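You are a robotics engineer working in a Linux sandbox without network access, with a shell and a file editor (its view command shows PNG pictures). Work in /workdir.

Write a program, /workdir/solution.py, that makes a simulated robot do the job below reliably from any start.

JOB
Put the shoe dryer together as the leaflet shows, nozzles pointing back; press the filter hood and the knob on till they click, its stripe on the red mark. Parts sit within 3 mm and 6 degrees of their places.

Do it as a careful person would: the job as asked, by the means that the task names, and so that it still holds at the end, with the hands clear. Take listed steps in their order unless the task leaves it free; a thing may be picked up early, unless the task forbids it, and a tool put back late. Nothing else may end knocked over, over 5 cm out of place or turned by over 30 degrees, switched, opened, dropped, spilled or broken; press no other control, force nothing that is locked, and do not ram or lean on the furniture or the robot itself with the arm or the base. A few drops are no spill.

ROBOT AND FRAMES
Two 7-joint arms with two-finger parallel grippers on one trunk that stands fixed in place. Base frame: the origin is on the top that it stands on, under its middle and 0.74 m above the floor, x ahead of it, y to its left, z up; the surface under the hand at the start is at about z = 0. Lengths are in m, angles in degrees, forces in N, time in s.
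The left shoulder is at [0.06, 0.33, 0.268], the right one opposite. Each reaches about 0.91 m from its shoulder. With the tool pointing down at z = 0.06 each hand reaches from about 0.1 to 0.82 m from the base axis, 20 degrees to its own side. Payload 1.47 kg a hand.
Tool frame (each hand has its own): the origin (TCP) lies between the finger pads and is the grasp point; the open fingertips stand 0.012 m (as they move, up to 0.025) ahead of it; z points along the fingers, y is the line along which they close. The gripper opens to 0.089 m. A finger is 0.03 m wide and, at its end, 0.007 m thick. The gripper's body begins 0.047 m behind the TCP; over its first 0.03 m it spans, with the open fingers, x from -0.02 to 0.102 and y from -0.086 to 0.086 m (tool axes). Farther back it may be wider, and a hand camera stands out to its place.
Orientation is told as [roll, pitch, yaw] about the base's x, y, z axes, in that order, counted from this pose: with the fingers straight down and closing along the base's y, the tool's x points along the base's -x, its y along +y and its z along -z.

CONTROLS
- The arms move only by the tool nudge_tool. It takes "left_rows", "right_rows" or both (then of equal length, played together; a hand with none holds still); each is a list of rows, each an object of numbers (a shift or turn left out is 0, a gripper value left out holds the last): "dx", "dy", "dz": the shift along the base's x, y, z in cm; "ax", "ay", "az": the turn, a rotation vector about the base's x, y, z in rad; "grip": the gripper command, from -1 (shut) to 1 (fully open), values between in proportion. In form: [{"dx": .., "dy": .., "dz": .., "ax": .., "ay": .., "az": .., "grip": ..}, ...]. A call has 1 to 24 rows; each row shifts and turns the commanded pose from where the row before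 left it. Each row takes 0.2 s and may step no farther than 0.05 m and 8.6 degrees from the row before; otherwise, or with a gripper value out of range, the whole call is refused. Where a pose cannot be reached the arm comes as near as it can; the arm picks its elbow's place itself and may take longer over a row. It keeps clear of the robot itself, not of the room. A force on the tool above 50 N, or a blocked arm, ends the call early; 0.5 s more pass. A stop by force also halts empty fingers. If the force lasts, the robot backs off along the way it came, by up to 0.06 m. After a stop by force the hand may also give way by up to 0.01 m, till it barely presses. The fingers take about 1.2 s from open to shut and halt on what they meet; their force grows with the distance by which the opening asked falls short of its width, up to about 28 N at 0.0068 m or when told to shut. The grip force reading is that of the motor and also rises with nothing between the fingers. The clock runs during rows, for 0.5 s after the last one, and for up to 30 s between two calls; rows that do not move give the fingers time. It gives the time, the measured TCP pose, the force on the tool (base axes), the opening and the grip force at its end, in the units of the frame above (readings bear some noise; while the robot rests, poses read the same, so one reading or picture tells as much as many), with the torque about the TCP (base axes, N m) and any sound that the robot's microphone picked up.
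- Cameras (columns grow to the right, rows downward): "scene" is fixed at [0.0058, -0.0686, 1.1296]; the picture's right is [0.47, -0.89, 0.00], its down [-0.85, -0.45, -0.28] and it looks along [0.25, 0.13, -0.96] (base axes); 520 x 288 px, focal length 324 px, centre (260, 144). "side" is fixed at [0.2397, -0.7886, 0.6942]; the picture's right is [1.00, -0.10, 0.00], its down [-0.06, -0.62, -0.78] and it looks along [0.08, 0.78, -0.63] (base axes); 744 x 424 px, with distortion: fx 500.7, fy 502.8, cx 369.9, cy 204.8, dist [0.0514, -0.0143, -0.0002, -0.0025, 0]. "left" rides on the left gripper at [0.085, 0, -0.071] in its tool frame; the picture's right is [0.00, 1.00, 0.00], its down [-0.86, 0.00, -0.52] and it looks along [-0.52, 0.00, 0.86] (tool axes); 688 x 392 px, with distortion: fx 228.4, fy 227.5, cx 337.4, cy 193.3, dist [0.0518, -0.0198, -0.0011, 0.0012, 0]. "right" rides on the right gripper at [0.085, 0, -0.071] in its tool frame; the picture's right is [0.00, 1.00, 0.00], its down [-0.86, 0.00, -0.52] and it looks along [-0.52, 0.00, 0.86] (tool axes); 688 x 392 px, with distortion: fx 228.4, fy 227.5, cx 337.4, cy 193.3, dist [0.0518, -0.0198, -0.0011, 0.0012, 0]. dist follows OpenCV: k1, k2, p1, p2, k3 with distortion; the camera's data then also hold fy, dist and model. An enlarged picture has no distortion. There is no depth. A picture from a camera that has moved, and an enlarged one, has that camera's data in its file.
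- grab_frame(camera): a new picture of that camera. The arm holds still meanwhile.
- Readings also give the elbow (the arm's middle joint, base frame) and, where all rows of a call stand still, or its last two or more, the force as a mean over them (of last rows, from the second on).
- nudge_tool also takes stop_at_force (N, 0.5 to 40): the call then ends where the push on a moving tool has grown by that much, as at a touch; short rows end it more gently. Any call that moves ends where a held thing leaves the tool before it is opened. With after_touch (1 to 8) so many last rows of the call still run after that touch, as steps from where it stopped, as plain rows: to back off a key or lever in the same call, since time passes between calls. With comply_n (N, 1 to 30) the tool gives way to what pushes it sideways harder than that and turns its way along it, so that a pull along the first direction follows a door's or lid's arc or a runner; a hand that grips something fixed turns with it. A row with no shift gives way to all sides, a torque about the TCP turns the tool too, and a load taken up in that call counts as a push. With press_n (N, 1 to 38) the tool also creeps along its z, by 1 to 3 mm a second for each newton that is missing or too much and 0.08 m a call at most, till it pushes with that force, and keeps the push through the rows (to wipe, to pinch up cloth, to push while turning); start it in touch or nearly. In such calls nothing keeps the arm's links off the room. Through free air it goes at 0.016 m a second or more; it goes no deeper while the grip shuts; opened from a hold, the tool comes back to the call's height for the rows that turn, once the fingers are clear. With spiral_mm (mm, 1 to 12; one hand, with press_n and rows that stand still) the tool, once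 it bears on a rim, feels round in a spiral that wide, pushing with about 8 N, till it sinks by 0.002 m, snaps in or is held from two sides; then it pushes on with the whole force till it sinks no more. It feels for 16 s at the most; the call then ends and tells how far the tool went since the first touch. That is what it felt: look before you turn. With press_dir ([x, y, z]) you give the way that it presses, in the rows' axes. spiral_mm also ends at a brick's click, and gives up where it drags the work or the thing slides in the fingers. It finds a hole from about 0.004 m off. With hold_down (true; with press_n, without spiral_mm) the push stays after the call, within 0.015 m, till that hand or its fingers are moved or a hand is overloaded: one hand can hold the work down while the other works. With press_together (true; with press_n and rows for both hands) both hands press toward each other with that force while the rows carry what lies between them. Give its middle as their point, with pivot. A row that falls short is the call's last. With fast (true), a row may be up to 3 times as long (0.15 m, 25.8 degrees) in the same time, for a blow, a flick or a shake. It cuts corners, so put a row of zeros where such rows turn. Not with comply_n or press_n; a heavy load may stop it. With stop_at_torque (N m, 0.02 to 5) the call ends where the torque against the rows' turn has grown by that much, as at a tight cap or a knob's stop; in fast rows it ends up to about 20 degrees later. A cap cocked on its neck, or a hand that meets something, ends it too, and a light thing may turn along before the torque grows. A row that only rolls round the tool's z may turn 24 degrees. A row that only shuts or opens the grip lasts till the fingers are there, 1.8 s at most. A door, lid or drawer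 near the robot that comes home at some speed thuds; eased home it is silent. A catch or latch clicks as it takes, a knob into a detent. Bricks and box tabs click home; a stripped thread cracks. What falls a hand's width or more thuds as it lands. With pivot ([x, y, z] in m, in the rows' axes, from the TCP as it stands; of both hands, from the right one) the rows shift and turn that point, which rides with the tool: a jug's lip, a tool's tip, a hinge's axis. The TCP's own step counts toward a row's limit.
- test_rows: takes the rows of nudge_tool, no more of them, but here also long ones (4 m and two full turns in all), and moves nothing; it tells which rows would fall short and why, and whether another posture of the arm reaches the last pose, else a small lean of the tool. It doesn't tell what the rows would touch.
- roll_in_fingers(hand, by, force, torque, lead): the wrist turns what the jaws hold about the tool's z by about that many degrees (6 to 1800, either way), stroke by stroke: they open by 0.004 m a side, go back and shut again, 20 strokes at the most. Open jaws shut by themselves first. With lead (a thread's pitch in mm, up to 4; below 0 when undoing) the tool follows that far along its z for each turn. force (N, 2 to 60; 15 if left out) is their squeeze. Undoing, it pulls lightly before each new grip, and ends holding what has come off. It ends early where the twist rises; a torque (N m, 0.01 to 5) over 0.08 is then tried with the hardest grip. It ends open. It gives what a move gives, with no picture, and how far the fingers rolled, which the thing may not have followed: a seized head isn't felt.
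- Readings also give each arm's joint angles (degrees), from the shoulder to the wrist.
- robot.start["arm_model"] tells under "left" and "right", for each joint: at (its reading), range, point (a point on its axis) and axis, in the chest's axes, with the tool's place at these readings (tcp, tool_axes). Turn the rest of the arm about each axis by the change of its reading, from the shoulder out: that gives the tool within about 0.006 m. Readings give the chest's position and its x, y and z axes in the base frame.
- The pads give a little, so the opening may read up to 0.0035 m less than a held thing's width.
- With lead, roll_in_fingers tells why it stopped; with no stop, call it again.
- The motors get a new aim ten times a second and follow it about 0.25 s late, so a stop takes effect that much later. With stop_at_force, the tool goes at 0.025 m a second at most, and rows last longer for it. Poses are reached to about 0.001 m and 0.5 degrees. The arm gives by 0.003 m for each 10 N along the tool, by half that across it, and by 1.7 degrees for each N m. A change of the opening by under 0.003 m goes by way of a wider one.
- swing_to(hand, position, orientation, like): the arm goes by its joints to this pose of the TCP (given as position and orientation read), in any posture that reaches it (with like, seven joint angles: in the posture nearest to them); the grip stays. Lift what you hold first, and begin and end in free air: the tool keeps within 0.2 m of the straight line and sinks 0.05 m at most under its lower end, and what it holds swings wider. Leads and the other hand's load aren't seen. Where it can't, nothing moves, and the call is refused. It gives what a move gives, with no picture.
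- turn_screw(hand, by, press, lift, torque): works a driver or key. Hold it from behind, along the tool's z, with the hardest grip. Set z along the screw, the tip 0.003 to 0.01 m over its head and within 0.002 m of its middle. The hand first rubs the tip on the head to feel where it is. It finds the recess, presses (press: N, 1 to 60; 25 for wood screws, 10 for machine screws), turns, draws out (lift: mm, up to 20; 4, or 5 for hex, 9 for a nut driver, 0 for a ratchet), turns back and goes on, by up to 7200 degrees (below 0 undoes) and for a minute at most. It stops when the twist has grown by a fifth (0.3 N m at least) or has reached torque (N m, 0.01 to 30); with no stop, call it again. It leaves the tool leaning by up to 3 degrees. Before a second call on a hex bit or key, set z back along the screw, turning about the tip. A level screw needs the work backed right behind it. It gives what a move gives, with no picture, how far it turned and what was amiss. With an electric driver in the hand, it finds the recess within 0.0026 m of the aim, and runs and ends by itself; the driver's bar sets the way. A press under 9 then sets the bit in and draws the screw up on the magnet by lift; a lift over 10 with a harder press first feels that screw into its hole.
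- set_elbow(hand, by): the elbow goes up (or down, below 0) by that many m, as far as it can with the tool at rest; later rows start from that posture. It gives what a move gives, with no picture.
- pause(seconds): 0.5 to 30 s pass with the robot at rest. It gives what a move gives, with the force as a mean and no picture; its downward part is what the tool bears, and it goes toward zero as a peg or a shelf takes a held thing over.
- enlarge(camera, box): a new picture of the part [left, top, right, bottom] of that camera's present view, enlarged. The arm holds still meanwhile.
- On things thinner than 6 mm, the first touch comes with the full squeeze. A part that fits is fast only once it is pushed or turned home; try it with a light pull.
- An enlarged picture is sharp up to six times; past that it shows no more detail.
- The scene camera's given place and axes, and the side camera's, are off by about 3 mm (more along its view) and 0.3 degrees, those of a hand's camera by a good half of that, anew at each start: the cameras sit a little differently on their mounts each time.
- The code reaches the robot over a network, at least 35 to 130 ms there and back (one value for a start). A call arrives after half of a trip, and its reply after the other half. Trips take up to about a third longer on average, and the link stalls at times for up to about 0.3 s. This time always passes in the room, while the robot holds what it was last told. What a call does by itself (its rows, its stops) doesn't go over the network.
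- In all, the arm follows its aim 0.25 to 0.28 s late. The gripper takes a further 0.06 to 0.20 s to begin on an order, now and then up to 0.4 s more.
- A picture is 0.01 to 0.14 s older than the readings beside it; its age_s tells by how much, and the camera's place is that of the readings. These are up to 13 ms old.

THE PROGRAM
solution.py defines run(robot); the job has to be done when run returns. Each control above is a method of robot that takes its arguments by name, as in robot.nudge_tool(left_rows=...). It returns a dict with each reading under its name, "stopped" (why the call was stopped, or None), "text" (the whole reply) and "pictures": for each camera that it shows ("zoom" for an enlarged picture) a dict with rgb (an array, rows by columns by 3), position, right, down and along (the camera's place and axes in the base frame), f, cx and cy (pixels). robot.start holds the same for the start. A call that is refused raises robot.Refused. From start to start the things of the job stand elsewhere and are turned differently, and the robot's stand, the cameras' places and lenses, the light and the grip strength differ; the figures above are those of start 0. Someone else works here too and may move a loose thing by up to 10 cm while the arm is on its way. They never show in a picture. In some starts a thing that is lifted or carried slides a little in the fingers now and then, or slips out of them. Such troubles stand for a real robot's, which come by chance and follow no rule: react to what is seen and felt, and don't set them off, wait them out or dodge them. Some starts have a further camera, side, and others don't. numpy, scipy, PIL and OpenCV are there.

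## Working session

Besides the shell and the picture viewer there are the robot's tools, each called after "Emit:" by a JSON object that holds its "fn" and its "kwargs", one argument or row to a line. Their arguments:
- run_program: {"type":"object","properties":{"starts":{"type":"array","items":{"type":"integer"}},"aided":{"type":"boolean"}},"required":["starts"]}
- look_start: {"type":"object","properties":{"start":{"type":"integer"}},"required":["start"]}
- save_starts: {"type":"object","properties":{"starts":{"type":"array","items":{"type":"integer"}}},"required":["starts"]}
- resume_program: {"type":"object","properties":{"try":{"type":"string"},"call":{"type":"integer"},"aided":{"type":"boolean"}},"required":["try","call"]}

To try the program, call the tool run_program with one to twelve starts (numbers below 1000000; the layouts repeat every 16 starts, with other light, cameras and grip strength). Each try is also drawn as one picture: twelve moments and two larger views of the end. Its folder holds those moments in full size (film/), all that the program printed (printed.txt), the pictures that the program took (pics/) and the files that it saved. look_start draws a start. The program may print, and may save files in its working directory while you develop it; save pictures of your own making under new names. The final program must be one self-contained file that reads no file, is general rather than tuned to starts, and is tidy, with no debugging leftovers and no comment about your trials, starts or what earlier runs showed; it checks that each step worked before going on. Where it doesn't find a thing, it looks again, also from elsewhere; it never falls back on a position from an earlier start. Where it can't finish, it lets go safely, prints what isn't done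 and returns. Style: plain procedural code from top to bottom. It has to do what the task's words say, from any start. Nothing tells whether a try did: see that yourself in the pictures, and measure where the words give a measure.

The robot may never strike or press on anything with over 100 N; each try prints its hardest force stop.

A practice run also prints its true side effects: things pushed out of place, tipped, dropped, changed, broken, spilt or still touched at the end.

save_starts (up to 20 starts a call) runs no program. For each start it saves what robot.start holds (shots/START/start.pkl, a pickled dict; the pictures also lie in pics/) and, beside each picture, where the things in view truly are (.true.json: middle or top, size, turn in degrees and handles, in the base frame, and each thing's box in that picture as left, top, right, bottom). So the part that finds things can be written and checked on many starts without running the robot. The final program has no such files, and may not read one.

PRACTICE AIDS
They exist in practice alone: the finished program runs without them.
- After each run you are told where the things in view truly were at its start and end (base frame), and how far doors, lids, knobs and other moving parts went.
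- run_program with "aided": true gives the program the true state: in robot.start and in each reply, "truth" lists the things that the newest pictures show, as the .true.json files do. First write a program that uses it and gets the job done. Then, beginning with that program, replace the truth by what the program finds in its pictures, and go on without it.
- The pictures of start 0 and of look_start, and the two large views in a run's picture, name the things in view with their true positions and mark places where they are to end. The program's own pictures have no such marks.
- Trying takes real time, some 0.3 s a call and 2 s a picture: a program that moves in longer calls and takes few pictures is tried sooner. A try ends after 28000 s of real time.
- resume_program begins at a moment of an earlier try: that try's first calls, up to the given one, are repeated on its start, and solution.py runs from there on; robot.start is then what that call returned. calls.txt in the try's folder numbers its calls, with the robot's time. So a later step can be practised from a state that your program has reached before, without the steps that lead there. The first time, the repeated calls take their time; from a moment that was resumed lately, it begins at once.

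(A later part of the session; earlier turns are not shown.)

```bash
cd /workdir; ls; cat b.sh; wc -l src/*; cat src/a_models.py
```

```text
b.sh
build.sh
dev
pics
runs
shots
solution.py
src
start0
#!/bin/bash
cd /workdir; ./build.sh a_models.py b_arm.py c_eyes.py d_search.py e_plan.py f_job.py; python -m pyflakes solution.py 2>/dev/null | head
  258 src/a_models.py
  133 src/b_arm.py
  170 src/c_eyes.py
  139 src/d_search.py
   41 src/dev_tools.py
  141 src/e_plan.py
  407 src/f_job.py
   17 src/x_reach.py
   16 src/x_survey.py
 1322 total
"""Put the shoe dryer together.

The hand cameras survey the table, and the outline of each part is fitted to their pictures. Then, in the
leaflet's order, each part is looked at, picked up, measured in the fingers, set into its place and checked.
Lengths are in mm, angles in degrees, and poses are 4 x 4 matrices in the base frame.
"""
import re
from types import SimpleNamespace

import cv2
import numpy as np
from numpy.linalg import inv, norm
from scipy.spatial import ConvexHull
from scipy.spatial.transform import Rotation

S = SimpleNamespace()  # the robot, its latest readings and what is known of the table
SIDE = {"left": 1, "right": -1}


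class Trouble(Exception):
    """A step didn't work."""


def need(condition, complaint):
    if not condition:
        raise Trouble(complaint)


# ---------------------------------------------------------------- poses

def turn(axis, degrees):
    return Rotation.from_rotvec(np.multiply.outer(degrees, np.eye(3)["xyz".index(axis)]), degrees=True).as_matrix()


def pose(position=(0, 0, 0), rotation=np.eye(3)):
    T = np.eye(4)
    T[:3, :3], T[:3, 3] = rotation, position
    return T


def level(x, y, z=0, yaw=0):
    return pose((x, y, z), turn("z", yaw))


def pointing_down(yaw, pitch=0):
    return turn("z", yaw) @ turn("y", pitch + 180)


def raised(T, by):
    return level(0, 0, by) @ T


def twist(x):
    """The pose for a shift and a rotation vector, given as six numbers."""
    return pose(x[:3], Rotation.from_rotvec(x[3:6], degrees=True).as_matrix())


def moved(T, points):
    return np.asarray(points, float) @ T[:3, :3].T + T[:3, 3]


def apart(A, B):
    """The shift and the rotation vector that lead from pose A to pose B."""
    return B[:3, 3] - A[:3, 3], Rotation.from_matrix(B[:3, :3] @ A[:3, :3].T).as_rotvec(degrees=True)


def unit(v):
    return v / np.maximum(norm(v, axis=-1, keepdims=True), 1e-9)


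# ---------------------------------------------------------------- the shapes of the parts

# How red, green and blue change across an edge, from outside to inside. ANY stands for any change.
LIGHT, DARK, ANY = (0.3, 0.4, 0.3), (-0.3, -0.4, -0.3), (0, 0, 0)
RED, TEAL, PURPLE, YELLOW, PALE = (1, -1, 0), (-1, 0.5, 0.5), (0.2, -1, 0.8), (0.5, 0.5, -1), (0, 0, 1)


def ring(width, length, radius, z, x=0, y=0):
    """A level rectangle with rounded corners."""
    radius = min(radius, width / 2 - 0.02, length / 2 - 0.02)
    angle = np.radians(np.add.outer([0, 90, 180, 270], np.linspace(0, 90, 7))).ravel()
    return np.c_[x + np.repeat([1, -1, -1, 1], 7) * (width / 2 - radius) + radius * np.cos(angle),
                 y + np.repeat([1, 1, -1, -1], 7) * (length / 2 - radius) + radius * np.sin(angle), np.full(28, z)]


def disc(radius, z, x=0, y=0):
    return ring(2 * radius, 2 * radius, radius, z, x, y)


def bar(width, length, z, x=0, y=0):
    return np.array([[1, 1, 0], [-1, 1, 0], [-1, -1, 0], [1, -1, 0]]) * [width / 2, length / 2, 0] + [x, y, z]


def mark(corners, colour, facing=(0, 0, 1), scale=0):
    """The edges of a patch, each as start, end, its two faces' normals, colour and the pixels a mm it takes to see it."""
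    rest = np.tile([*facing, *np.negative(facing), *colour, scale], (len(corners), 1))
    return np.c_[corners, np.roll(corners, -1, 0), rest]


def outline(rings, colour):
    """The edges of the body through these rings. One shows where its first face is seen and its second is not."""
    here = np.array(rings)
    ahead = np.roll(here, -1, 1)
    sides = unit(np.cross(ahead[1:] - here[:-1], here[1:] - ahead[:-1]))
    ends = unit(np.cross(here, ahead).sum(1, keepdims=True)).repeat(here.shape[1], 1)
    faces = np.concatenate([-ends[:1], sides, ends[-1:]])
    around = np.concatenate([here, ahead, faces[1:], faces[:-1]], 2)
    along = np.concatenate([here[:-1], here[1:], np.roll(sides, 1, 1), sides], 2)
    edges = np.concatenate([around, along]).reshape(-1, 12)
    edges = np.r_[edges, edges[:, [3, 4, 5, 0, 1, 2, 9, 10, 11, 6, 7, 8]]]
    return np.c_[edges, np.tile([*colour, 0], (len(edges), 1))]


def convex(points):
    middle = points.mean(0)
    return SimpleNamespace(points=points, planes=np.unique(ConvexHull(points).equations.round(4), axis=0),
                           middle=middle, radius=norm(points - middle, axis=1).max())


def shape(name, bodies, edges, **more):
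    """A kind of thing: convex pieces that fill it, and points 1.5 mm apart along its edges."""
    edges = np.concatenate(edges)
    step = edges[:, 3:6] - edges[:, :3]
    counts = np.round(norm(step, axis=1) / 1.5 + 0.3).astype(int)
    which = np.repeat(np.arange(len(edges)), counts)
    share = np.concatenate([(np.arange(n) + 0.5) / n for n in counts if n])[:, None]
    pieces = [convex(np.concatenate(rings[i:i + 2])) for rings in bodies for i in range(len(rings) - 1)
              if abs(rings[i + 1][:, 2].mean() - rings[i][:, 2].mean()) > 0.1]
    corners = np.concatenate([piece.points for piece in pieces])
    return SimpleNamespace(name=name, pieces=pieces, corners=corners, middle=(corners.min(0) + corners.max(0)) / 2,
                           points=edges[which, :3] + share * step[which], tangents=unit(step[which]),
                           front=edges[which, 6:9], back=edges[which, 9:12], colours=edges[which, 12:15],
                           scales=edges[which, 15], **more)


DECK = 56
TRAY, WELL, DIAL = (-88, -42), (12, -42), (95, -42)
SOCKETS = [(-117, 40), (-39, 40), (39, 40), (117, 40)]


def base_shape():
    body = [ring(308.4, 162.6, 21.4, 4), ring(308.4, 162.6, 21.4, 53.8), ring(305, 159.2, 19.7, DECK)]
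    bodies, edges = [body], [outline(body, DARK), mark(moved(level(*DIAL), bar(2.7, 7.8, DECK, 0, 21.2)), RED)]
    edges += [mark(moved(level(*DIAL, 0, -30 * i), bar(1.3, 4.3, DECK, 0, 19.4)), LIGHT) for i in range(1, 10)]
    collars = [(TRAY, 76.2, 46.3, 8.1, 1.8, 66), (WELL, 33.2, 33.2, 16.6, 2.1, 72)]
    for at, width, length, radius, wall, top in collars + [(at, 40.8, 54.8, 16.5, 1.55, 76) for at in SOCKETS]:
        bodies.append([ring(width, length, radius, z, *at) for z in (DECK, top)])
        edges += [mark(bodies[-1][1], LIGHT), mark(ring(width - 2 * wall, length - 2 * wall, radius - wall, top, *at), DARK)]
    return shape("base", bodies, edges, symmetry=360)


def filter_shape():
    body = [ring(69.8, 39.8, 4.9, z) for z in (0, 20.2)]
    pleats = [mark(bar(3.0, 31.7, 20.4, 4.84 * i), PALE, scale=1) for i in range(-6, 7)]
    return shape("filter", [body], [outline(body, YELLOW)] + pleats, symmetry=180, entry=10,
                 grips=[(0, 40, 0, 11.5, 0), (90, 70, 0, 11.5, 1.5)])


def hood_shape():
    body = [ring(83, 53, 11.5, 0), ring(83, 53, 11.5, 23.4), ring(80.1, 50.1, 10, 24.9)]
    slots = [mark(bar(3.64, 34, 25, 7.5 * i), DARK) for i in range(-4, 5)]
    return shape("filter hood", [body], [outline(body, ANY)] + slots, symmetry=180, entry=20,
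                 grips=[(0, 53, 0, 6, 0), (90, 83, 0, 6, 6)])


def cartridge_shape():
    body = [disc(12.5, 0), disc(12.5, 32.5), disc(10.9, 32.51), disc(10.9, 39.5)]
    return shape("cartridge", [body], [outline(body, PURPLE)], symmetry=30, entry=16,
                 grips=[(yaw, 25, 0, 19, 0) for yaw in range(0, 180, 30)])


def knob_shape():
    body = [disc(15.9, 0), disc(15.9, 16.8), disc(15.2, 17.8)]
    return shape("knob", [body], [outline(body, RED), mark(bar(2.53, 10.56, 18.4, 0, 8.3), PALE)],
                 symmetry=360, entry=10, grips=[(yaw, 34, 0, 3.5, 0) for yaw in range(0, 180, 30)])


def tube_shape(name, shoulder):
    body = [ring(34, 48, 13, 0), ring(34, 48, 13, shoulder), ring(28.4, 42.2, 10, shoulder + 0.01),
            ring(28.4, 42.2, 10, shoulder + 11), ring(26.4, 40.2, 9, shoulder + 13.8)]
    return shape(name, [body], [outline(body, ANY), mark(ring(22, 36, 7, shoulder + 14), DARK)],
                 symmetry=180, entry=20, shoulder=shoulder,
                 grips=[(90, 34, 0, shoulder - 28, 0), (0, 48, 0, shoulder - 28, 0.3),
                        (90, 34, 0, shoulder - 14, 1.5), (0, 48, 0, shoulder - 14, 1.8),
                        (90, 34, -8, shoulder - 16, 4), (90, 34, 8, shoulder - 16, 4)])


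def nozzle_shape():
    """The spout points along y."""
    sections = [(0, 0, 0, 49.4, 35.8, 13.6), (0.1, 29.9, 0, 49.8, 36.3, 14.3), (4.8, 43.5, 22.6, 47.2, 37.4, 14.2),
                (17.8, 56.8, 43.4, 38.7, 40.1, 12), (37.75, 67.7, 63.1, 25, 42.8, 6.5),
                (56, 75, 67, 18.25, 39.2, 4.8), (64, 77.9, 70.1, 13.5, 26.9, 5.1)]
    body = [moved(pose((0, y, z), turn("x", -lean)), ring(width, length, radius, 0))
            for y, z, lean, length, width, radius in sections]
    line = np.array([(0, 2.8, 70.1), (0, 30.7, 80.9), (0, 51.8, 85.35)])
    slots = [mark(np.r_[line + (x + 1, 0, 0), line[::-1] + (x - 1, 0, 0)], (0, -0.5, -0.5), (0, -0.3, 0.95))
             for x in (-7.04, 0, 7.04)]
    return shape("nozzle", [body], [outline(body, TEAL)] + slots, symmetry=360, entry=14,
                 grips=[(90, 40, 2, 22, 0), (90, 40, 4, 30, 1)])


# symmetry: the smallest turn that leaves a part as it was; entry: how far it slides in or on;
# grips: the closing direction, the width there, the place along y, the fingertips' height and a cost.
BASE, FILTER, HOOD, CARTRIDGE, KNOB = base_shape(), filter_shape(), hood_shape(), cartridge_shape(), knob_shape()
LONG_TUBE, SHORT_TUBE, NOZZLE = tube_shape("long tube", 125), tube_shape("short tube", 75), nozzle_shape()
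COLUMN = SimpleNamespace(pieces=[convex(np.r_[disc(66, 0), disc(66, 330)])])
POST = SimpleNamespace(pieces=[convex(np.r_[disc(50, 0), disc(50, 100)]),
                               convex(np.r_[ring(190, 48, 8, 100, -27), ring(190, 48, 8, 148, -27)]),
                               convex(np.r_[ring(120, 46, 23, 148, -37), ring(120, 46, 23, 900, -37)])])


# ---------------------------------------------------------------- the shape of the hand

FULL_OPENING = 88.8


def tips_ahead(opening):
    """How far the fingertips stand ahead of the TCP: the fingers swing on links."""
    return np.sqrt(55 ** 2 - (opening / 2 - 9) ** 2) - 30


def finger_boxes(narrow, wide):
    """The room that the fingers and their links take between two openings, as opposite corners."""
    boxes = []
    for side in (1, -1):
        for near, far, thick in ((0, 10, 7), (10, 38, 14), (38, 46, 21), (46, 57, 35), (57, 100, 50)):
            inner = narrow / 2 if near < 38 else narrow / 2 - 2 * (near - 38)
            boxes.append([(-15, side * inner, tips_ahead(wide) - far),
                          (15, side * min(wide / 2 + thick, 88), tips_ahead(narrow) - near)])
    return boxes


HAND_BOXES = [[(-25, -54, -100), (32, 54, -45)], [(-40, -54, -250), (40, 54, -100)], [(-58, -20, -122), (-30, 20, -78)],
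              [(72, -23, -98), (112, 23, -60)], [(32, -10, -125), (80, 10, -85)]]


def box_points(box, spacing):
    """Points all over a box's surface."""
    lines = [np.linspace(a, b, int(abs(b - a) / spacing) + 2) for a, b in zip(*box)]
    points = np.stack(np.meshgrid(*lines), -1).reshape(-1, 3)
    return points[(np.isclose(points, box[0]) | np.isclose(points, box[1])).any(1)]


def finger_pieces(width):
    """The palm, the fingers and their links, as far as they block the hand camera's view."""
    half, tip = width / 2, tips_ahead(width)
    finger = [(half + 0.5, tip - 1), (half + 6, tip - 1), (half + 13, tip - 24), (half + 14, tip - 42), (half + 0.5, tip - 42)]
    link = [(half + 3, tip - 42), (half + 10, tip - 36), (half + 18, tip - 42), (half + 30, tip - 57), (60, -62), (18, -60)]
    return [convex(box_points([(-22, -54, -100), (23, 54, -48)], 1000))] + [
        convex(np.array([(x, side * y, z) for x in (-14.5, 14.5) for y, z in corners]))
        for corners in (finger, link) for side in (1, -1)]


def hand_points(narrow, wide):
    return np.concatenate([box_points(box, 8) for box in finger_boxes(narrow, wide)]
                          + [box_points(box, 14) for box in HAND_BOXES])
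```

```bash
cd /workdir; cat src/b_arm.py src/c_eyes.py
```

```text
# ---------------------------------------------------------------- the arms

JOINT_RANGE = np.array([[-175, 175], [-116, 118], [-175, 175], [-3, 181], [-175, 175], [-95, 178], [-175, 175]])
UPPER_ARM, FOREARM, WRIST = np.array([52.5, 0, 293]), np.array([-77.6, 0, 342.5]), np.array([-76, 0, 246.8])
TRAVEL_HEIGHT = 420


def shoulder(hand):
    return np.array([60, 330 * SIDE[hand], 268])


def command(name, **arguments):
    reply = getattr(S.robot, name)(**arguments)
    if "left_position" in reply:
        S.readings = reply
    for sound in re.findall(r"\b(snap|click|pop)\b", " ".join(re.findall("heard:.*", reply["text"]))):
        S.clicked = sound != "pop"
    dev_call(name, arguments, reply)  #dev
    return reply


def tool(hand):
    lean = Rotation.from_euler("xyz", S.readings[hand + "_orientation"], degrees=True).as_matrix()
    return pose(1000 * np.array(S.readings[hand + "_position"]), lean @ pointing_down(0))


def opening(hand):
    return 1000 * S.readings[hand + "_opening"]


def joints(hand):
    return np.array(S.readings[hand + "_joint angles"], float)


def tool_at(hand, angles):
    """The tool's pose at these joint angles."""
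    q = np.array(angles)
    q[::2] *= -SIDE[hand]
    upper = turn("z", q[0]) @ turn("y", q[1]) @ turn("z", q[2])
    fore = upper @ turn("y", q[3])
    wrist = fore @ turn("z", q[4]) @ turn("y", q[5])
    return pose(shoulder(hand) + upper @ UPPER_ARM + fore @ FOREARM + wrist @ WRIST, wrist @ turn("z", q[6] - 180))


def postures(hand, T):
    """The joint angles that reach a pose, and how awkward each set is, the easiest first."""
    q7 = np.tile(np.arange(-174.0, 175, 3), 2)
    branch = np.repeat([1, -1], len(q7) // 2)
    wrist = T[:3, :3] @ turn("z", 180 - q7)
    reach = T[:3, 3] - wrist @ WRIST - shoulder(hand)
    bend = ((reach ** 2).sum(1) - UPPER_ARM @ UPPER_ARM - FOREARM @ FOREARM) / (2 * norm(UPPER_ARM) * norm(FOREARM))
    q4 = np.degrees(np.arccos(bend.clip(-1, 1)) + np.arctan2(*UPPER_ARM[::2]) - np.arctan2(*FOREARM[::2]))
    in_fore, in_wrist = turn("y", -q4) @ UPPER_ARM + FOREARM, np.einsum("nji,nj->ni", wrist, reach)
    slope = in_fore[:, 2] / np.hypot(in_wrist[:, 0], in_wrist[:, 2])
    q6 = np.degrees(branch * np.arccos(slope.clip(-1, 1)) - np.arctan2(in_wrist[:, 0], in_wrist[:, 2]))
    across = np.einsum("nij,nj->ni", turn("y", q6), in_wrist)
    q5 = np.degrees(np.arctan2(0, in_fore[:, 0]) - np.arctan2(across[:, 1], across[:, 0]))
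    upper = wrist @ turn("y", -q6) @ turn("z", -q5) @ turn("y", -q4)
    q1, q2, q3 = np.degrees([np.arctan2(upper[:, 1, 2], upper[:, 0, 2]), np.arccos(upper[:, 2, 2].clip(-1, 1)),
                             np.arctan2(upper[:, 2, 1], -upper[:, 2, 0])])
    q = np.r_[np.c_[q1, q2, q3, q4, q5, q6, q7], np.c_[q1 + 180, -q2, q3 + 180, q4, q5, q6, q7]]
    q[:, ::2] = (180 - SIDE[hand] * q[:, ::2]) % 360 - 180
    q[:, 5] = (q[:, 5] + 135) % 360 - 135
    room = np.minimum(q - JOINT_RANGE[:, 0], JOINT_RANGE[:, 1] - q).min(1)
    cost = ((q[:, [2, 4]] / 70) ** 2).sum(1) + (np.maximum(0, 15 - room) / 8) ** 2 + (q[:, 0] / 200) ** 2
    cost[(room < 2) | np.tile((abs(bend) > 0.97) | (abs(slope) > 1), 2)] = np.inf
    order = np.argsort(cost)[:np.isfinite(cost).sum()]
    return q[order], cost[order]


def nearest_posture(hand, T, like):
    q, cost = postures(hand, T)
    return q[np.argmin(norm(q - like, axis=1) / 30 + cost)] if len(q) else None


def rows_between(A, B, step, angle=6):
    """Rows that lead straight from one pose to another, in steps of at most this length and angle."""
    shift, spin = apart(A, B)
    count = int(max(norm(shift) / step, norm(spin) / angle)) + 1
    values = np.r_[shift / 10, np.radians(spin)] / count
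    return [dict(zip(("dx", "dy", "dz", "ax", "ay", "az"), values.tolist()))] * count


def in_reach(hand, T):
    """Whether the robot says that some posture takes the hand to this pose."""
    rows = rows_between(tool(hand), T, 5000, 360)
    text = command("test_rows", **{hand + "_rows": rows})["text"]
    return "fall short" not in text or "another posture" in text


def glide(hand, T, step=30, touch=None):
    """Move straight to a pose and come to rest. Tells whether nothing stopped the hand."""
    rows = rows_between(tool(hand), T, step) + [{"dz": 0}] * 3
    guard = {"stop_at_force": touch} if touch else {}
    for first in range(0, len(rows), 24):
        if command("nudge_tool", **{hand + "_rows": rows[first:first + 24]}, **guard)["stopped"]:
            return False
    return True


def swing(hand, T, like=None):
    """Go to a pose by the joints and come to rest. Tells whether the hand got there."""
    if like is None:
        q = postures(hand, T)[0]
        if not len(q):
            return False
        like = q[0]
    lean = Rotation.from_matrix(T[:3, :3] @ pointing_down(0).T).as_euler("xyz", degrees=True)
    try:
        reply = command("swing_to", hand=hand, position=(T[:3, 3] / 1000).tolist(), orientation=lean.tolist(),
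                        like=like.tolist())
    except S.robot.Refused as refusal:
        log("swing refused", refusal)  #dev
        return False
    command("pause", seconds=0.6)
    return not reply["stopped"] and norm(apart(tool(hand), T)[0]) < 10


def set_opening(hand, width):
    grip = float(np.clip(2 * width / FULL_OPENING - 1, -1, 1))
    command("nudge_tool", **{hand + "_rows": [{"grip": grip}] + [{"dz": 0}] * 3})


def rise(hand, height):
    """Go straight up to this height, unless the hand is there already."""
    here = tool(hand)
    return here[2, 3] > height - 5 or glide(hand, raised(here, height - here[2, 3]))


def parking(hand):
    return pose((280, 450 * SIDE[hand], TRAVEL_HEIGHT), pointing_down(180))


# ---------------------------------------------------------------- pictures

def camera_pose(picture):
    return pose(1000 * np.array(picture["position"]), np.c_[picture["right"], picture["down"], picture["along"]])


def take_shot(hand, around=None):
    """An undistorted picture from a hand: its whole view, or the part of it that shows these points."""
    lens = S.robot.start["pictures"][hand]
    size = np.array(lens["rgb"].shape[1::-1])
    middle, half = size / 2, size / 2
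    if around is not None:
        seen = moved(inv(tool(hand) @ S.mount[hand]), around)
        pixels = (lens["f"] * seen[:, :2] / np.maximum(seen[:, 2:], 20) + (lens["cx"], lens["cy"])).clip(0, size)
        half = size * np.clip((np.ptp(pixels, axis=0) / size).max() * 1.05, 1 / 6, 1) / 2
        middle = np.clip((pixels.min(0) + pixels.max(0)) / 2, half, size - half)
    box = np.r_[middle - half, middle + half].round().astype(int).tolist()
    picture = command("enlarge", camera=hand, box=box)["pictures"]["zoom"]
    shot = SimpleNamespace(hand=hand, rgb=picture["rgb"], camera=camera_pose(picture), f=picture["f"],
                           centre=np.array([picture["cx"], picture["cy"]]) - 0.5, tool=tool(hand),
                           fingers=finger_pieces(opening(hand)), smooth={})
    shot.opening = opening(hand); dev_shot(shot)  #dev
    return shot


def surroundings(T, kind, margin):
    """The corners of a box around a thing."""
    return moved(T, box_points((kind.corners.min(0) - margin, kind.corners.max(0) + margin), 1000))


def eye(shot):
    """Where the camera truly was, with the error of its mount taken out."""
    return shot.camera @ S.mount_error[shot.hand]


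def project(shot, points):
    seen = moved(inv(eye(shot)), points)
    return shot.centre + shot.f * seen[..., :2] / np.maximum(seen[..., 2:], 1)


def colours_at(shot, pixels, blur):
    blur = round(4 * blur) / 4
    if blur not in shot.smooth:
        shot.smooth[blur] = cv2.GaussianBlur(shot.rgb.astype(np.float32), (0, 0), blur)
    return cv2.remap(shot.smooth[blur], pixels.astype(np.float32), None, cv2.INTER_LINEAR, None, cv2.BORDER_REPLICATE)


def viewpoint(hand, target, distance, yaw, pitch):
    """The tool pose that puts a point in the middle of the hand's picture."""
    camera = pose(rotation=pointing_down(yaw, pitch)) @ S.mount[hand]
    return pose(target - camera[:3, 3] - distance * camera[:3, 2], pointing_down(yaw, pitch))


# ---------------------------------------------------------------- fitting a shape to pictures

def hidden(pieces, T, shot, points, margin):
    """Which points lie behind these convex pieces, grown by a margin and set at pose T."""
    start = moved(inv(T), eye(shot)[:3, 3])
    rays = moved(inv(T), points) - start
    result = np.zeros(len(points), bool)
    for piece in pieces:
        share = np.clip(rays @ (piece.middle - start) / (rays ** 2).sum(1), 0, 1)
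        near = norm(start + share[:, None] * rays - piece.middle, axis=1) < piece.radius + margin
        if near.any():
            slope = rays[near] @ piece.planes[:, :3].T + 1e-9
            crossing = (margin - piece.planes @ np.r_[start, 1]) / slope
            result[near] |= np.where(slope < 0, crossing, 0).max(1) < np.where(slope > 0, crossing, 1).min(1).clip(max=1)
    return result


def seen_edges(shot, kind, T, others):
    """The edge points of a thing that a picture shows, with their pixels and outward directions."""
    sight = moved(inv(T), eye(shot)[:3, 3]) - kind.points
    index = np.flatnonzero(((kind.front * sight).sum(1) > 0) & ((kind.back * sight).sum(1) < 0))
    points = moved(T, kind.points[index])
    pixels = project(shot, points)
    scale = shot.f / moved(inv(eye(shot)), points)[:, 2]
    shown = ((pixels > 4) & (pixels < np.array(shot.rgb.shape[1::-1]) - 5)).all(1) & (scale > kind.scales[index])
    for pieces, at, margin in [(shot.fingers, shot.tool, 1.2), (kind.pieces, T, -0.6)] + [
            (other.kind.pieces, other.pose, 1) for other in others]:
        shown[shown] = ~hidden(pieces, at, shot, points[shown], margin)
    index, points, pixels, scale = index[shown], points[shown], pixels[shown], scale[shown]
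    along = unit(project(shot, points + 0.1 * kind.tangents[index] @ T[:3, :3].T) - pixels)
    return SimpleNamespace(count=len(index), points=points, pixels=pixels, along=along, scale=scale,
                           outward=along @ [[0, 1], [-1, 0]], colours=kind.colours[index])


def likeness(shots, kind, T, others):
    """How well the pictures' edges run along a thing's edges, from about 0 to 1, and how many points tell."""
    marks = [np.zeros(0)]
    for shot in shots:
        edges = seen_edges(shot, kind, T, others)
        if edges.count:
            blur = max(0.75, 0.4 * np.median(edges.scale))
            steps = blur * np.stack([edges.outward, -edges.outward, edges.along, -edges.along], 1)
            around = colours_at(shot, edges.pixels[:, None] + steps, blur)
            across, along = around[:, 1] - around[:, 0], around[:, 3] - around[:, 2]
            a, b = (across * edges.colours).sum(1), (along * edges.colours).sum(1)
            a2, b2 = (across ** 2).mean(1), (along ** 2).mean(1)
            marks.append(np.where(edges.colours.any(1), a * abs(a) / (a * a + b * b + 30), (a2 - b2) / (a2 + b2 + 30)))
    marks = np.concatenate(marks)
    return marks.sum() / (len(marks) + 10), len(marks)


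def edge_offsets(shot, edges, reach):
    """How far outward of each edge point the picture's edge lies, and how clear it is."""
    span = max(2.5, reach * np.median(edges.scale))
    step = max(0.75, span / 8)
    offsets = step * np.arange(-int(span / step) - 2, int(span / step) + 3)
    line = colours_at(shot, edges.pixels[:, None] + offsets[:, None] * edges.outward[:, None], step)
    change = line[:, :-2] - line[:, 2:]
    strength = np.where(edges.colours.any(1)[:, None], (change * edges.colours[:, None]).sum(2), norm(change, axis=2) * 0.6)
    before, here, after = strength[:, :-2], strength[:, 1:-1], strength[:, 2:]
    peaks = np.where((here >= before) & (here > after) & (here > 0), here, 0)
    best = np.arange(edges.count), (np.sqrt(peaks) * np.exp(-(offsets[2:-2] / span) ** 2)).argmax(1)
    between = (before - after)[best] / np.minimum(2 * (before - 2 * here + after)[best], -1e-6)
    return (offsets[2:-2][best[1]] + step * between.clip(-1, 1)) / edges.scale, peaks[best] ** 2 / (peaks[best] ** 2 + 36)


def leverage(frame, points, directions):
    """How far points go along these directions for each mm and degree that a frame moves."""
    R = frame[:3, :3]
    return np.c_[directions @ R, np.radians(np.cross(points - frame[:3, 3], directions) @ R)]


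STANDING = (30, 30, 0, 0, 0, 30)


def fit(shots, kind, T, others, reaches, freedom=STANDING, frame=None, calibrate=False):
    """Move a pose until the thing's edges lie on the pictures' edges, seeking them within each reach in turn.

    freedom tells how far it may well be off, along and about the axes of the frame. With calibrate, the
    mount of the camera that took the pictures is put right as well.
    """
    frame = pose(T[:3, 3]) if frame is None else frame
    spread = np.r_[freedom, np.array([2, 2, 3, 0.3, 0.3, 0.3]) * calibrate]
    total = np.zeros(12)
    for reach in reaches:
        rows = [np.zeros((0, 15))]
        for shot in shots:
            edges = seen_edges(shot, kind, T, others)
            if edges.count:
                offset, clear = edge_offsets(shot, edges, reach)
                slant = -((edges.pixels - shot.centre) * edges.outward).sum(1) / shot.f
                directions = np.c_[edges.outward, slant] @ eye(shot)[:3, :3].T
                rows.append(np.c_[leverage(frame, edges.points, directions), -leverage(eye(shot), edges.points, directions),
                                  offset, clear, np.hypot(0.2, 0.3 / edges.scale)])
        rows = np.concatenate(rows)
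        effect, (offset, clear, noise) = rows[:, :12] * spread, rows[:, 12:].T
        x = np.zeros(12)
        for tolerance in np.geomspace(reach / 2, reach / 6, 5):
            weight = 0.1 * clear / noise ** 2 / (1 + ((offset - effect @ x) / np.maximum(noise, tolerance)) ** 2)
            x = np.linalg.solve((effect.T * weight) @ effect + np.eye(12), effect.T @ (weight * offset) - total)
        total += x
        T = frame @ twist((x * spread)[:6]) @ inv(frame) @ T
        if calibrate:
            S.mount_error[shots[0].hand] = S.mount_error[shots[0].hand] @ twist((x * spread)[6:])
    return T


def fit_standing(shots, kind, T, others, reach):
    """Fit a thing that rests on the table, whichever way it is turned."""
    T = fit(shots, kind, T, others, (reach, reach / 2))
    middle = pose(moved(T, kind.middle))
    turns = (0, 180) if kind is BASE else range(-12 * (kind.symmetry // 24), kind.symmetry // 2, 12)
    T = max((middle @ level(0, 0, 0, yaw) @ inv(middle) @ T for yaw in turns),
            key=lambda turned: likeness(shots, kind, turned, others)[0])
    return fit(shots, kind, T, others, (reach / 2, 3, 2, 1.5))
```

```bash
cd /workdir; cat src/d_search.py src/e_plan.py
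```

```text
# ---------------------------------------------------------------- searching the table

MAP_CORNER, MAP_SIZE = np.array([-200, -900]), np.array([1200, 1800])
TALLEST, NEAR_EDGE = 280, -30


def map_shape(cell):
    return tuple(MAP_SIZE[::-1] // cell)


def from_above(shot, image, z, cell, outside=0):
    """What an image of a shot holds for each cell of a map at height z."""
    plane = np.array([[cell, 0, MAP_CORNER[0]], [0, cell, MAP_CORNER[1]], [0, 0, z], [0, 0, 1]])
    lens = np.array([[shot.f, 0, shot.centre[0]], [0, shot.f, shot.centre[1]], [0, 0, 1]])
    return cv2.warpPerspective(image.astype(np.float32), lens @ (inv(eye(shot)) @ plane)[:3], map_shape(cell)[::-1],
                               flags=cv2.INTER_NEAREST | cv2.WARP_INVERSE_MAP, borderValue=outside)


def paint(image, points, value):
    """Raise an image to this value within the convex outline of the points."""
    hull = cv2.convexHull(points.round().clip(-5000, 5000).astype(np.int32))
    x, y, width, height = cv2.boundingRect(hull)
    window = image[max(y, 0):max(y + height, 0), max(x, 0):max(x + width, 0)]
    if window.size:
        inside = cv2.fillConvexPoly(np.zeros(window.shape, np.uint8), hull - (max(x, 0), max(y, 0)), 1) > 0
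        window[inside] = np.maximum(window[inside], value)


def sort_colours(shot):
    """Note which pixels of a wide picture pass the hand, show the table, or have the colour of each kind of part."""
    height, width = shot.rgb.shape[:2]
    rays = (np.mgrid[:width:4, :height:4].T + 1.5 - shot.centre) / shot.f
    ends = moved(eye(shot), 200 * np.c_[rays.reshape(-1, 2), np.ones(rays.size // 2)])
    passing = ~hidden(shot.fingers, shot.tool, shot, ends, 3).reshape(rays.shape[:2])
    shot.free = np.kron(passing, np.ones((4, 4), bool))[:height, :width]
    smooth = cv2.GaussianBlur(shot.rgb, (0, 0), 0.8)
    logs = np.log(smooth + np.float32(4))
    tint = np.dstack([logs[..., 0] - logs[..., 1], logs[..., 2] - logs[..., 1], logs[..., 1]])
    u, v = project(shot, np.mgrid[80:500:6, -450:450:6, 0:1].reshape(3, -1).T).astype(int).T
    inside = (u >= 0) & (u < width) & (v >= 0) & (v < height)
    samples = tint[v[inside], u[inside]][shot.free[v[inside], u[inside]]]
    samples = samples[samples[:, 1] < np.percentile(samples[:, 1], 60)]
    red, blue, bright = (tint - np.median(samples, 0)).transpose(2, 0, 1)
    spot = logs[..., 1] - np.log(cv2.medianBlur(smooth[..., 1].copy(), 61) + np.float32(4))

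    def ramp(value, none, full):
        return np.clip((value - none) / (full - none), 0, 1)

    shot.table = shot.free & (abs(red - 0.01) < 0.055) & (abs(blue + 0.02) < 0.12) & (bright > -1.1)
    grey = ramp(red, -0.3, -0.2) * ramp(red, 0.03, -0.02) * ramp(blue, 0.03, 0.11)
    yellow = ramp(abs(red - 0.02), 0.16, 0.08) * ramp(blue, 0.14, 0.07) * ramp(np.maximum(spot, -blue), 0.08, 0.22)
    shot.hues = {"base": grey * ramp(bright, 0.1, -0.3), "filter": yellow, "filter hood": grey * ramp(bright, -1, -0.6),
                 "cartridge": ramp(blue, 0.3, 0.45) * ramp(red, -0.05, 0.05), "knob": ramp(red, 0.12, 0.3) * ramp(blue, 0.4, 0.3),
                 "long tube": grey, "short tube": grey, "nozzle": ramp(red, -0.2, -0.4) * ramp(blue, 0, 0.1)}


def guesses(shots, kind, rest, count, region):
    """Poses on the table where all pictures show a thing's colour inside it and another colour around it.

    rest is how the thing lies; region tells which cells of a 4 mm map come into question.
    """
    corners = moved(rest, kind.corners)
    radius = int(norm(corners[:, :2], axis=1).max() / 4) + 6
    heights = corners[:, 2].max() * np.array([0.2, 0.5, 0.8])
    layers = []
    for z in heights:
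        votes = sum(from_above(shot, shot.hues[kind.name] * shot.free, z, 4) for shot in shots)
        layers.append((votes / (sum(from_above(shot, shot.free, z, 4) for shot in shots) + 0.3)) ** 2)
    grid = 4 * np.mgrid[-radius:radius + 1, -radius:radius + 1].T.reshape(-1, 2)
    yaws = np.arange(0, kind.symmetry if rest[2, 2] > 0.99 else 360, 6 if kind is BASE else 20)
    matches = np.zeros((len(yaws),) + map_shape(4), np.float32)
    for match, yaw in zip(matches, yaws):
        for layer, z in zip(layers, heights):
            points = moved(inv(level(0, 0, 0, yaw) @ rest), np.c_[grid, np.full(len(grid), z)])
            gap = np.min([(points @ p.planes[:, :3].T + p.planes[:, 3]).max(1) for p in kind.pieces], 0)
            within, around = gap < 0.5, (gap > 6) & (gap < 20)
            pattern = within / max(within.sum(), 1) - around / max(around.sum(), 1)
            match += cv2.filter2D(layer, -1, pattern.reshape(2 * radius + 1, -1)) / 3
    best, found = matches.max(0) * region, []
    while len(found) < count and best.max() > 0.1:
        row, column = np.unravel_index(best.argmax(), best.shape)
        found.append(level(*(MAP_CORNER + (4 * column, 4 * row)), 0, yaws[matches[:, row, column].argmax()]) @ rest)
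        DEV.match = getattr(DEV, 'match', []) + [best.max()]  #dev
        cv2.circle(best, (int(column), int(row)), max(8, radius // 2), 0, -1)
    return found


def far_edge(shots):
    """The x at which the table ends and the wall begins."""
    votes = sum(from_above(shot, shot.table, 0, 4) for shot in shots)
    table = votes > 0.4 * sum(from_above(shot, shot.free, 0, 4) for shot in shots)
    share = table[(-600 - MAP_CORNER[1]) // 4:(600 - MAP_CORNER[1]) // 4].mean(0)
    x = MAP_CORNER[0] + 4 * np.arange(len(share))
    return x[(x > 400) & ((share < 0.05) | (x == x[-1]))][0]


def clutter_map(shots, things):
    """A 2 mm map of how high anything else may stand: the room that no line of sight to the table crosses."""
    heights = np.arange(0, TALLEST, 10)
    clear = np.zeros((len(heights),) + map_shape(4), bool)
    for shot in shots:
        known = np.zeros(shot.table.shape, np.float32)
        for thing in things:
            for piece in thing.kind.pieces:
                points = moved(thing.pose, piece.points)
                paint(known, project(shot, points), points[:, 2].max())
        known = cv2.dilate(known, np.ones((7, 7)))
        table = cv2.erode(cv2.medianBlur(shot.table.astype(np.uint8), 3), np.ones((3, 3))) > 0
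        ends = np.where(table, 0, np.where((known > 0) & shot.free, known, np.inf))
        for layer, z in zip(clear, heights):
            layer |= from_above(shot, ends, z, 4, np.inf) <= z
    clutter = np.where(clear, 0, heights[:, None, None] + 10).max(0).astype(np.float32)
    clutter = cv2.resize(clutter, map_shape(2)[::-1], interpolation=cv2.INTER_NEAREST)
    unknown = widened(height_map(things + fixtures()), 14) == 0
    unknown[:, :(NEAR_EDGE - MAP_CORNER[0]) // 2] = False
    footing = cv2.resize(np.uint8(~clear[0]), map_shape(2)[::-1], interpolation=cv2.INTER_NEAREST) * unknown
    return clutter * unknown * widened(cv2.morphologyEx(footing, cv2.MORPH_OPEN, np.ones((10, 10))), 30)


def widened(heights, by):
    return cv2.dilate(heights, cv2.getStructuringElement(cv2.MORPH_ELLIPSE, (by + 1, by + 1)))


def fixtures():
    """The robot's own columns and the post of its head."""
    return [SimpleNamespace(kind=COLUMN, pose=level(*shoulder(hand)[:2])) for hand in SIDE] + [
        SimpleNamespace(kind=POST, pose=level(0, 0))]


def height_map(things):
    """A 2 mm map of how high these things stand."""
    heights = np.zeros(map_shape(2), np.float32)
    for thing in things:
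        for piece in thing.kind.pieces:
            points = moved(thing.pose, piece.points)
            paint(heights, (points[:, :2] - MAP_CORNER) / 2, points[:, 2].max())
    return heights


# ---------------------------------------------------------------- planning

SLACK, WIDE_SLACK = 8, 16  # how much wider than a part the fingers open


def but(*left_out):
    return [thing for thing in S.things if not any(thing is other for other in left_out)]


def ground(things, margins):
    """Height maps of these things, the robot's stand and the wall, widened by each margin."""
    heights = height_map(things + fixtures())
    heights[:, int(S.wall - MAP_CORNER[0]) // 2:] = 2000
    return [widened(heights, margin) for margin in margins]


def depth_in(heights, points):
    """How deep the deepest of these points lies under a height map."""
    column, row = ((points[:, :2] - MAP_CORNER) / 2).round().astype(int).clip(0, MAP_SIZE // 2 - 1).T
    return (heights[row, column] - points[:, 2]).max()


def grasps(kind):
    """The ways to hold a part: the tool's pose in the part's frame, the width, and how poor the hold is."""
    found = []
    for closing, width, y, tips, cost in kind.grips:
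        points = hand_points(width + 5, min(width + SLACK, FULL_OPENING))
        for yaw in (closing, closing + 180):
            for lean in (0, -10, 10, -20, 20, -30, 30, -45, 45):
                R = pointing_down(yaw, lean)
                height = tips + 10 * np.cos(np.radians(lean)) + 15 * abs(np.sin(np.radians(lean)))
                T = pose((0, y, height) + (10 - tips_ahead(width)) * R[:, 2], R)
                body = moved(inv(T), kind.points)
                if not any(((body > np.subtract(low, 3)) & (body < np.add(high, 3))).all(1).any() for low, high in HAND_BOXES):
                    blind = kind is NOZZLE and R[1, 0] > 0
                    found.append(SimpleNamespace(pose=T, width=width, points=points, cost=cost + 1.5 * blind))
                    found[-1].lean = lean  #dev
    return found


def crowding(points, maps):
    """The cost of how near these points of the hand come to other things."""
    touching, close, near = (depth_in(heights, points) > 0 for heights in maps)
    return np.inf if touching else 4 * close + near + min(12, max(0, depth_in(S.clutter, points)) / 4)


def strain(hand, T):
    """The cost of how hard a pose is for the arm, and of going straight up from there."""
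    total = 0
    for at in (T, raised(T, 120)):
        cost = postures(hand, at)[1]
        own, other = (norm((moved(at, (0, 0, -0.6 * WRIST[2])) - shoulder(hand) * (1, side, 1))[:2]) for side in (1, -1))
        total += (cost[0] if len(cost) else np.inf) + (max(0, 205 - own) / 20) ** 2 + (max(0, 260 - other) / 25) ** 2
    failures = sum(arm == hand and norm(apart(at, T)[0]) < 150 and norm(apart(at, T)[1]) < 8 for arm, at in S.failed)
    return total / 2 + max(0, -T[1, 3] * SIDE[hand] - 100) / 60 + 12 * failures


def effort(hand, grasp, at, maps):
    """The cost of holding a part by this grasp while the part is at this pose."""
    T = at @ grasp.pose
    tilt = np.degrees(np.arccos(np.clip(-T[2, 2], -1, 1)))
    if tilt > 66 or abs(T[2, 1]) > 0.25:
        return np.inf
    cost = grasp.cost / 2 + tilt / 20 + (tilt / 35) ** 2 + crowding(moved(T, grasp.points), maps)
    return cost + strain(hand, T) if np.isfinite(cost) else cost


def free_spots(thing):
    """A roomy spot on the table for each hand, and one for both."""
    taken = np.maximum(ground(but(thing), (0,))[0], S.clutter) > 0
    room = 2 * cv2.distanceTransform(np.uint8(~taken), cv2.DIST_L2, 5)
    places = MAP_CORNER + 2 * np.indices(room.shape)[::-1].transpose(1, 2, 0)
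    scores = [np.minimum(room, 95) - (norm(places - (350, y), axis=2) / 50) ** 2 for y in (-250, 0, 250)]
    return [places.reshape(-1, 2)[score.argmax()] for score in scores]


def moves(thing, goals, by_way_of_table):
    """The moves that take a part to one of these goals, or to a spot where it can be held anew, the best first."""
    maps = ground(but(thing), (2, 6, 14))
    holds = [(hand, grasp) for grasp in grasps(thing.kind) for hand in SIDE]
    start = np.array([effort(*hold, thing.pose, maps) for hold in holds])
    wanted = by_way_of_table | (start < start.min() + 12)
    ends = [goal @ level(0, 0, 0, yaw) for goal in goals for yaw in range(0, 360, max(thing.kind.symmetry, 90))]
    stops = [level(*spot, 0, yaw) for spot in free_spots(thing) for yaw in range(0, 360, 45)] if by_way_of_table else []
    costs = np.array([[effort(*hold, at, maps) if use else np.inf for hold, use in zip(holds, wanted)] for at in ends + stops])
    onward = np.r_[np.zeros(len(ends)), 8 + (costs[len(ends):, None] + costs[:len(ends)]).min((1, 2), initial=np.inf)]
    totals = start + costs + onward[:, None]
    return [SimpleNamespace(thing=thing, hand=holds[j][0], grasp=holds[j][1], to=(ends + stops)[i], final=i < len(ends),
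                            cost=totals[i, j])
            for i, j in zip(*np.unravel_index(totals.argsort(None)[:40], totals.shape)) if totals[i, j] < 60]


def travel(hand, T):
    """Go up, over and down to a pose, no higher than it takes to keep the hand and its load clear."""
    ends, load = postures(hand, T)[0], load_of(hand)
    if not len(ends):
        return False
    points = np.r_[hand_points(opening(hand), opening(hand))[::3], box_points(((-55, -55, -330), (55, 55, -250)), 30)]
    if load:
        points = np.r_[points, moved(load.held, load.kind.points[::5])]
    heights = np.maximum(ground(but(load), (24,))[0], S.clutter).clip(0 if load else 140) + 30
    here, routes = tool(hand), []
    for height in range(int(min(here[2, 3], T[2, 3])), TRAVEL_HEIGHT + 40, 25):
        first, last = (raised(end, max(0, height - end[2, 3])) for end in (here, T))
        q_first, q_last = nearest_posture(hand, first, joints(hand)), nearest_posture(hand, last, ends[0])
        if q_first is None or q_last is None:
            continue
        halfway = pose((first[:3, 3] + last[:3, 3]) / 2 - (50, 0, 0), tool_at(hand, (q_first + q_last) / 2)[:3, :3])
        q_half = nearest_posture(hand, halfway, (q_first + q_last) / 2)
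        for stops in ([(last, q_last)], [(halfway, q_half), (last, q_last)])[:1 if q_half is None else 2]:
            path = [q_first] + [q for _, q in stops]
            depths = [depth_in(heights, moved(tool_at(hand, q), points))
                      for a, b in zip(path, path[1:]) for q in np.linspace(a, b, int(abs(b - a).max() / 4) + 3)[1:-1]]
            routes.append((np.clip(depths, 0, 100).sum() + height / 50 + 2 * len(stops), height, stops))
        if routes[-1][0] < height / 50 + 4.1:
            break
    if not routes:
        return False
    cost, height, stops = min(routes, key=lambda route: route[0])
    log('  travel', hand, 'h', height, 'stops', len(stops), 'hit %.0f' % (cost - height / 50 - 2 * len(stops)), stops[-1][1].round())  #dev
    if not rise(hand, height) or not all(swing(hand, at, q) for at, q in stops):
        return False
    if stops[-1][0][2, 3] > T[2, 3] + 1 and not glide(hand, T):
        return False
    return norm(apart(tool(hand), T)[0]) < 8


def load_of(hand):
    return next((thing for thing in S.things if thing.hand == hand), None)


def park(hand):
    if norm(apart(tool(hand), parking(hand))[0]) > 10 and not travel(hand, parking(hand)):
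        rise(hand, TRAVEL_HEIGHT)
        swing(hand, parking(hand))


def other_hand(hand):
    return "left" if hand == "right" else "right"
```

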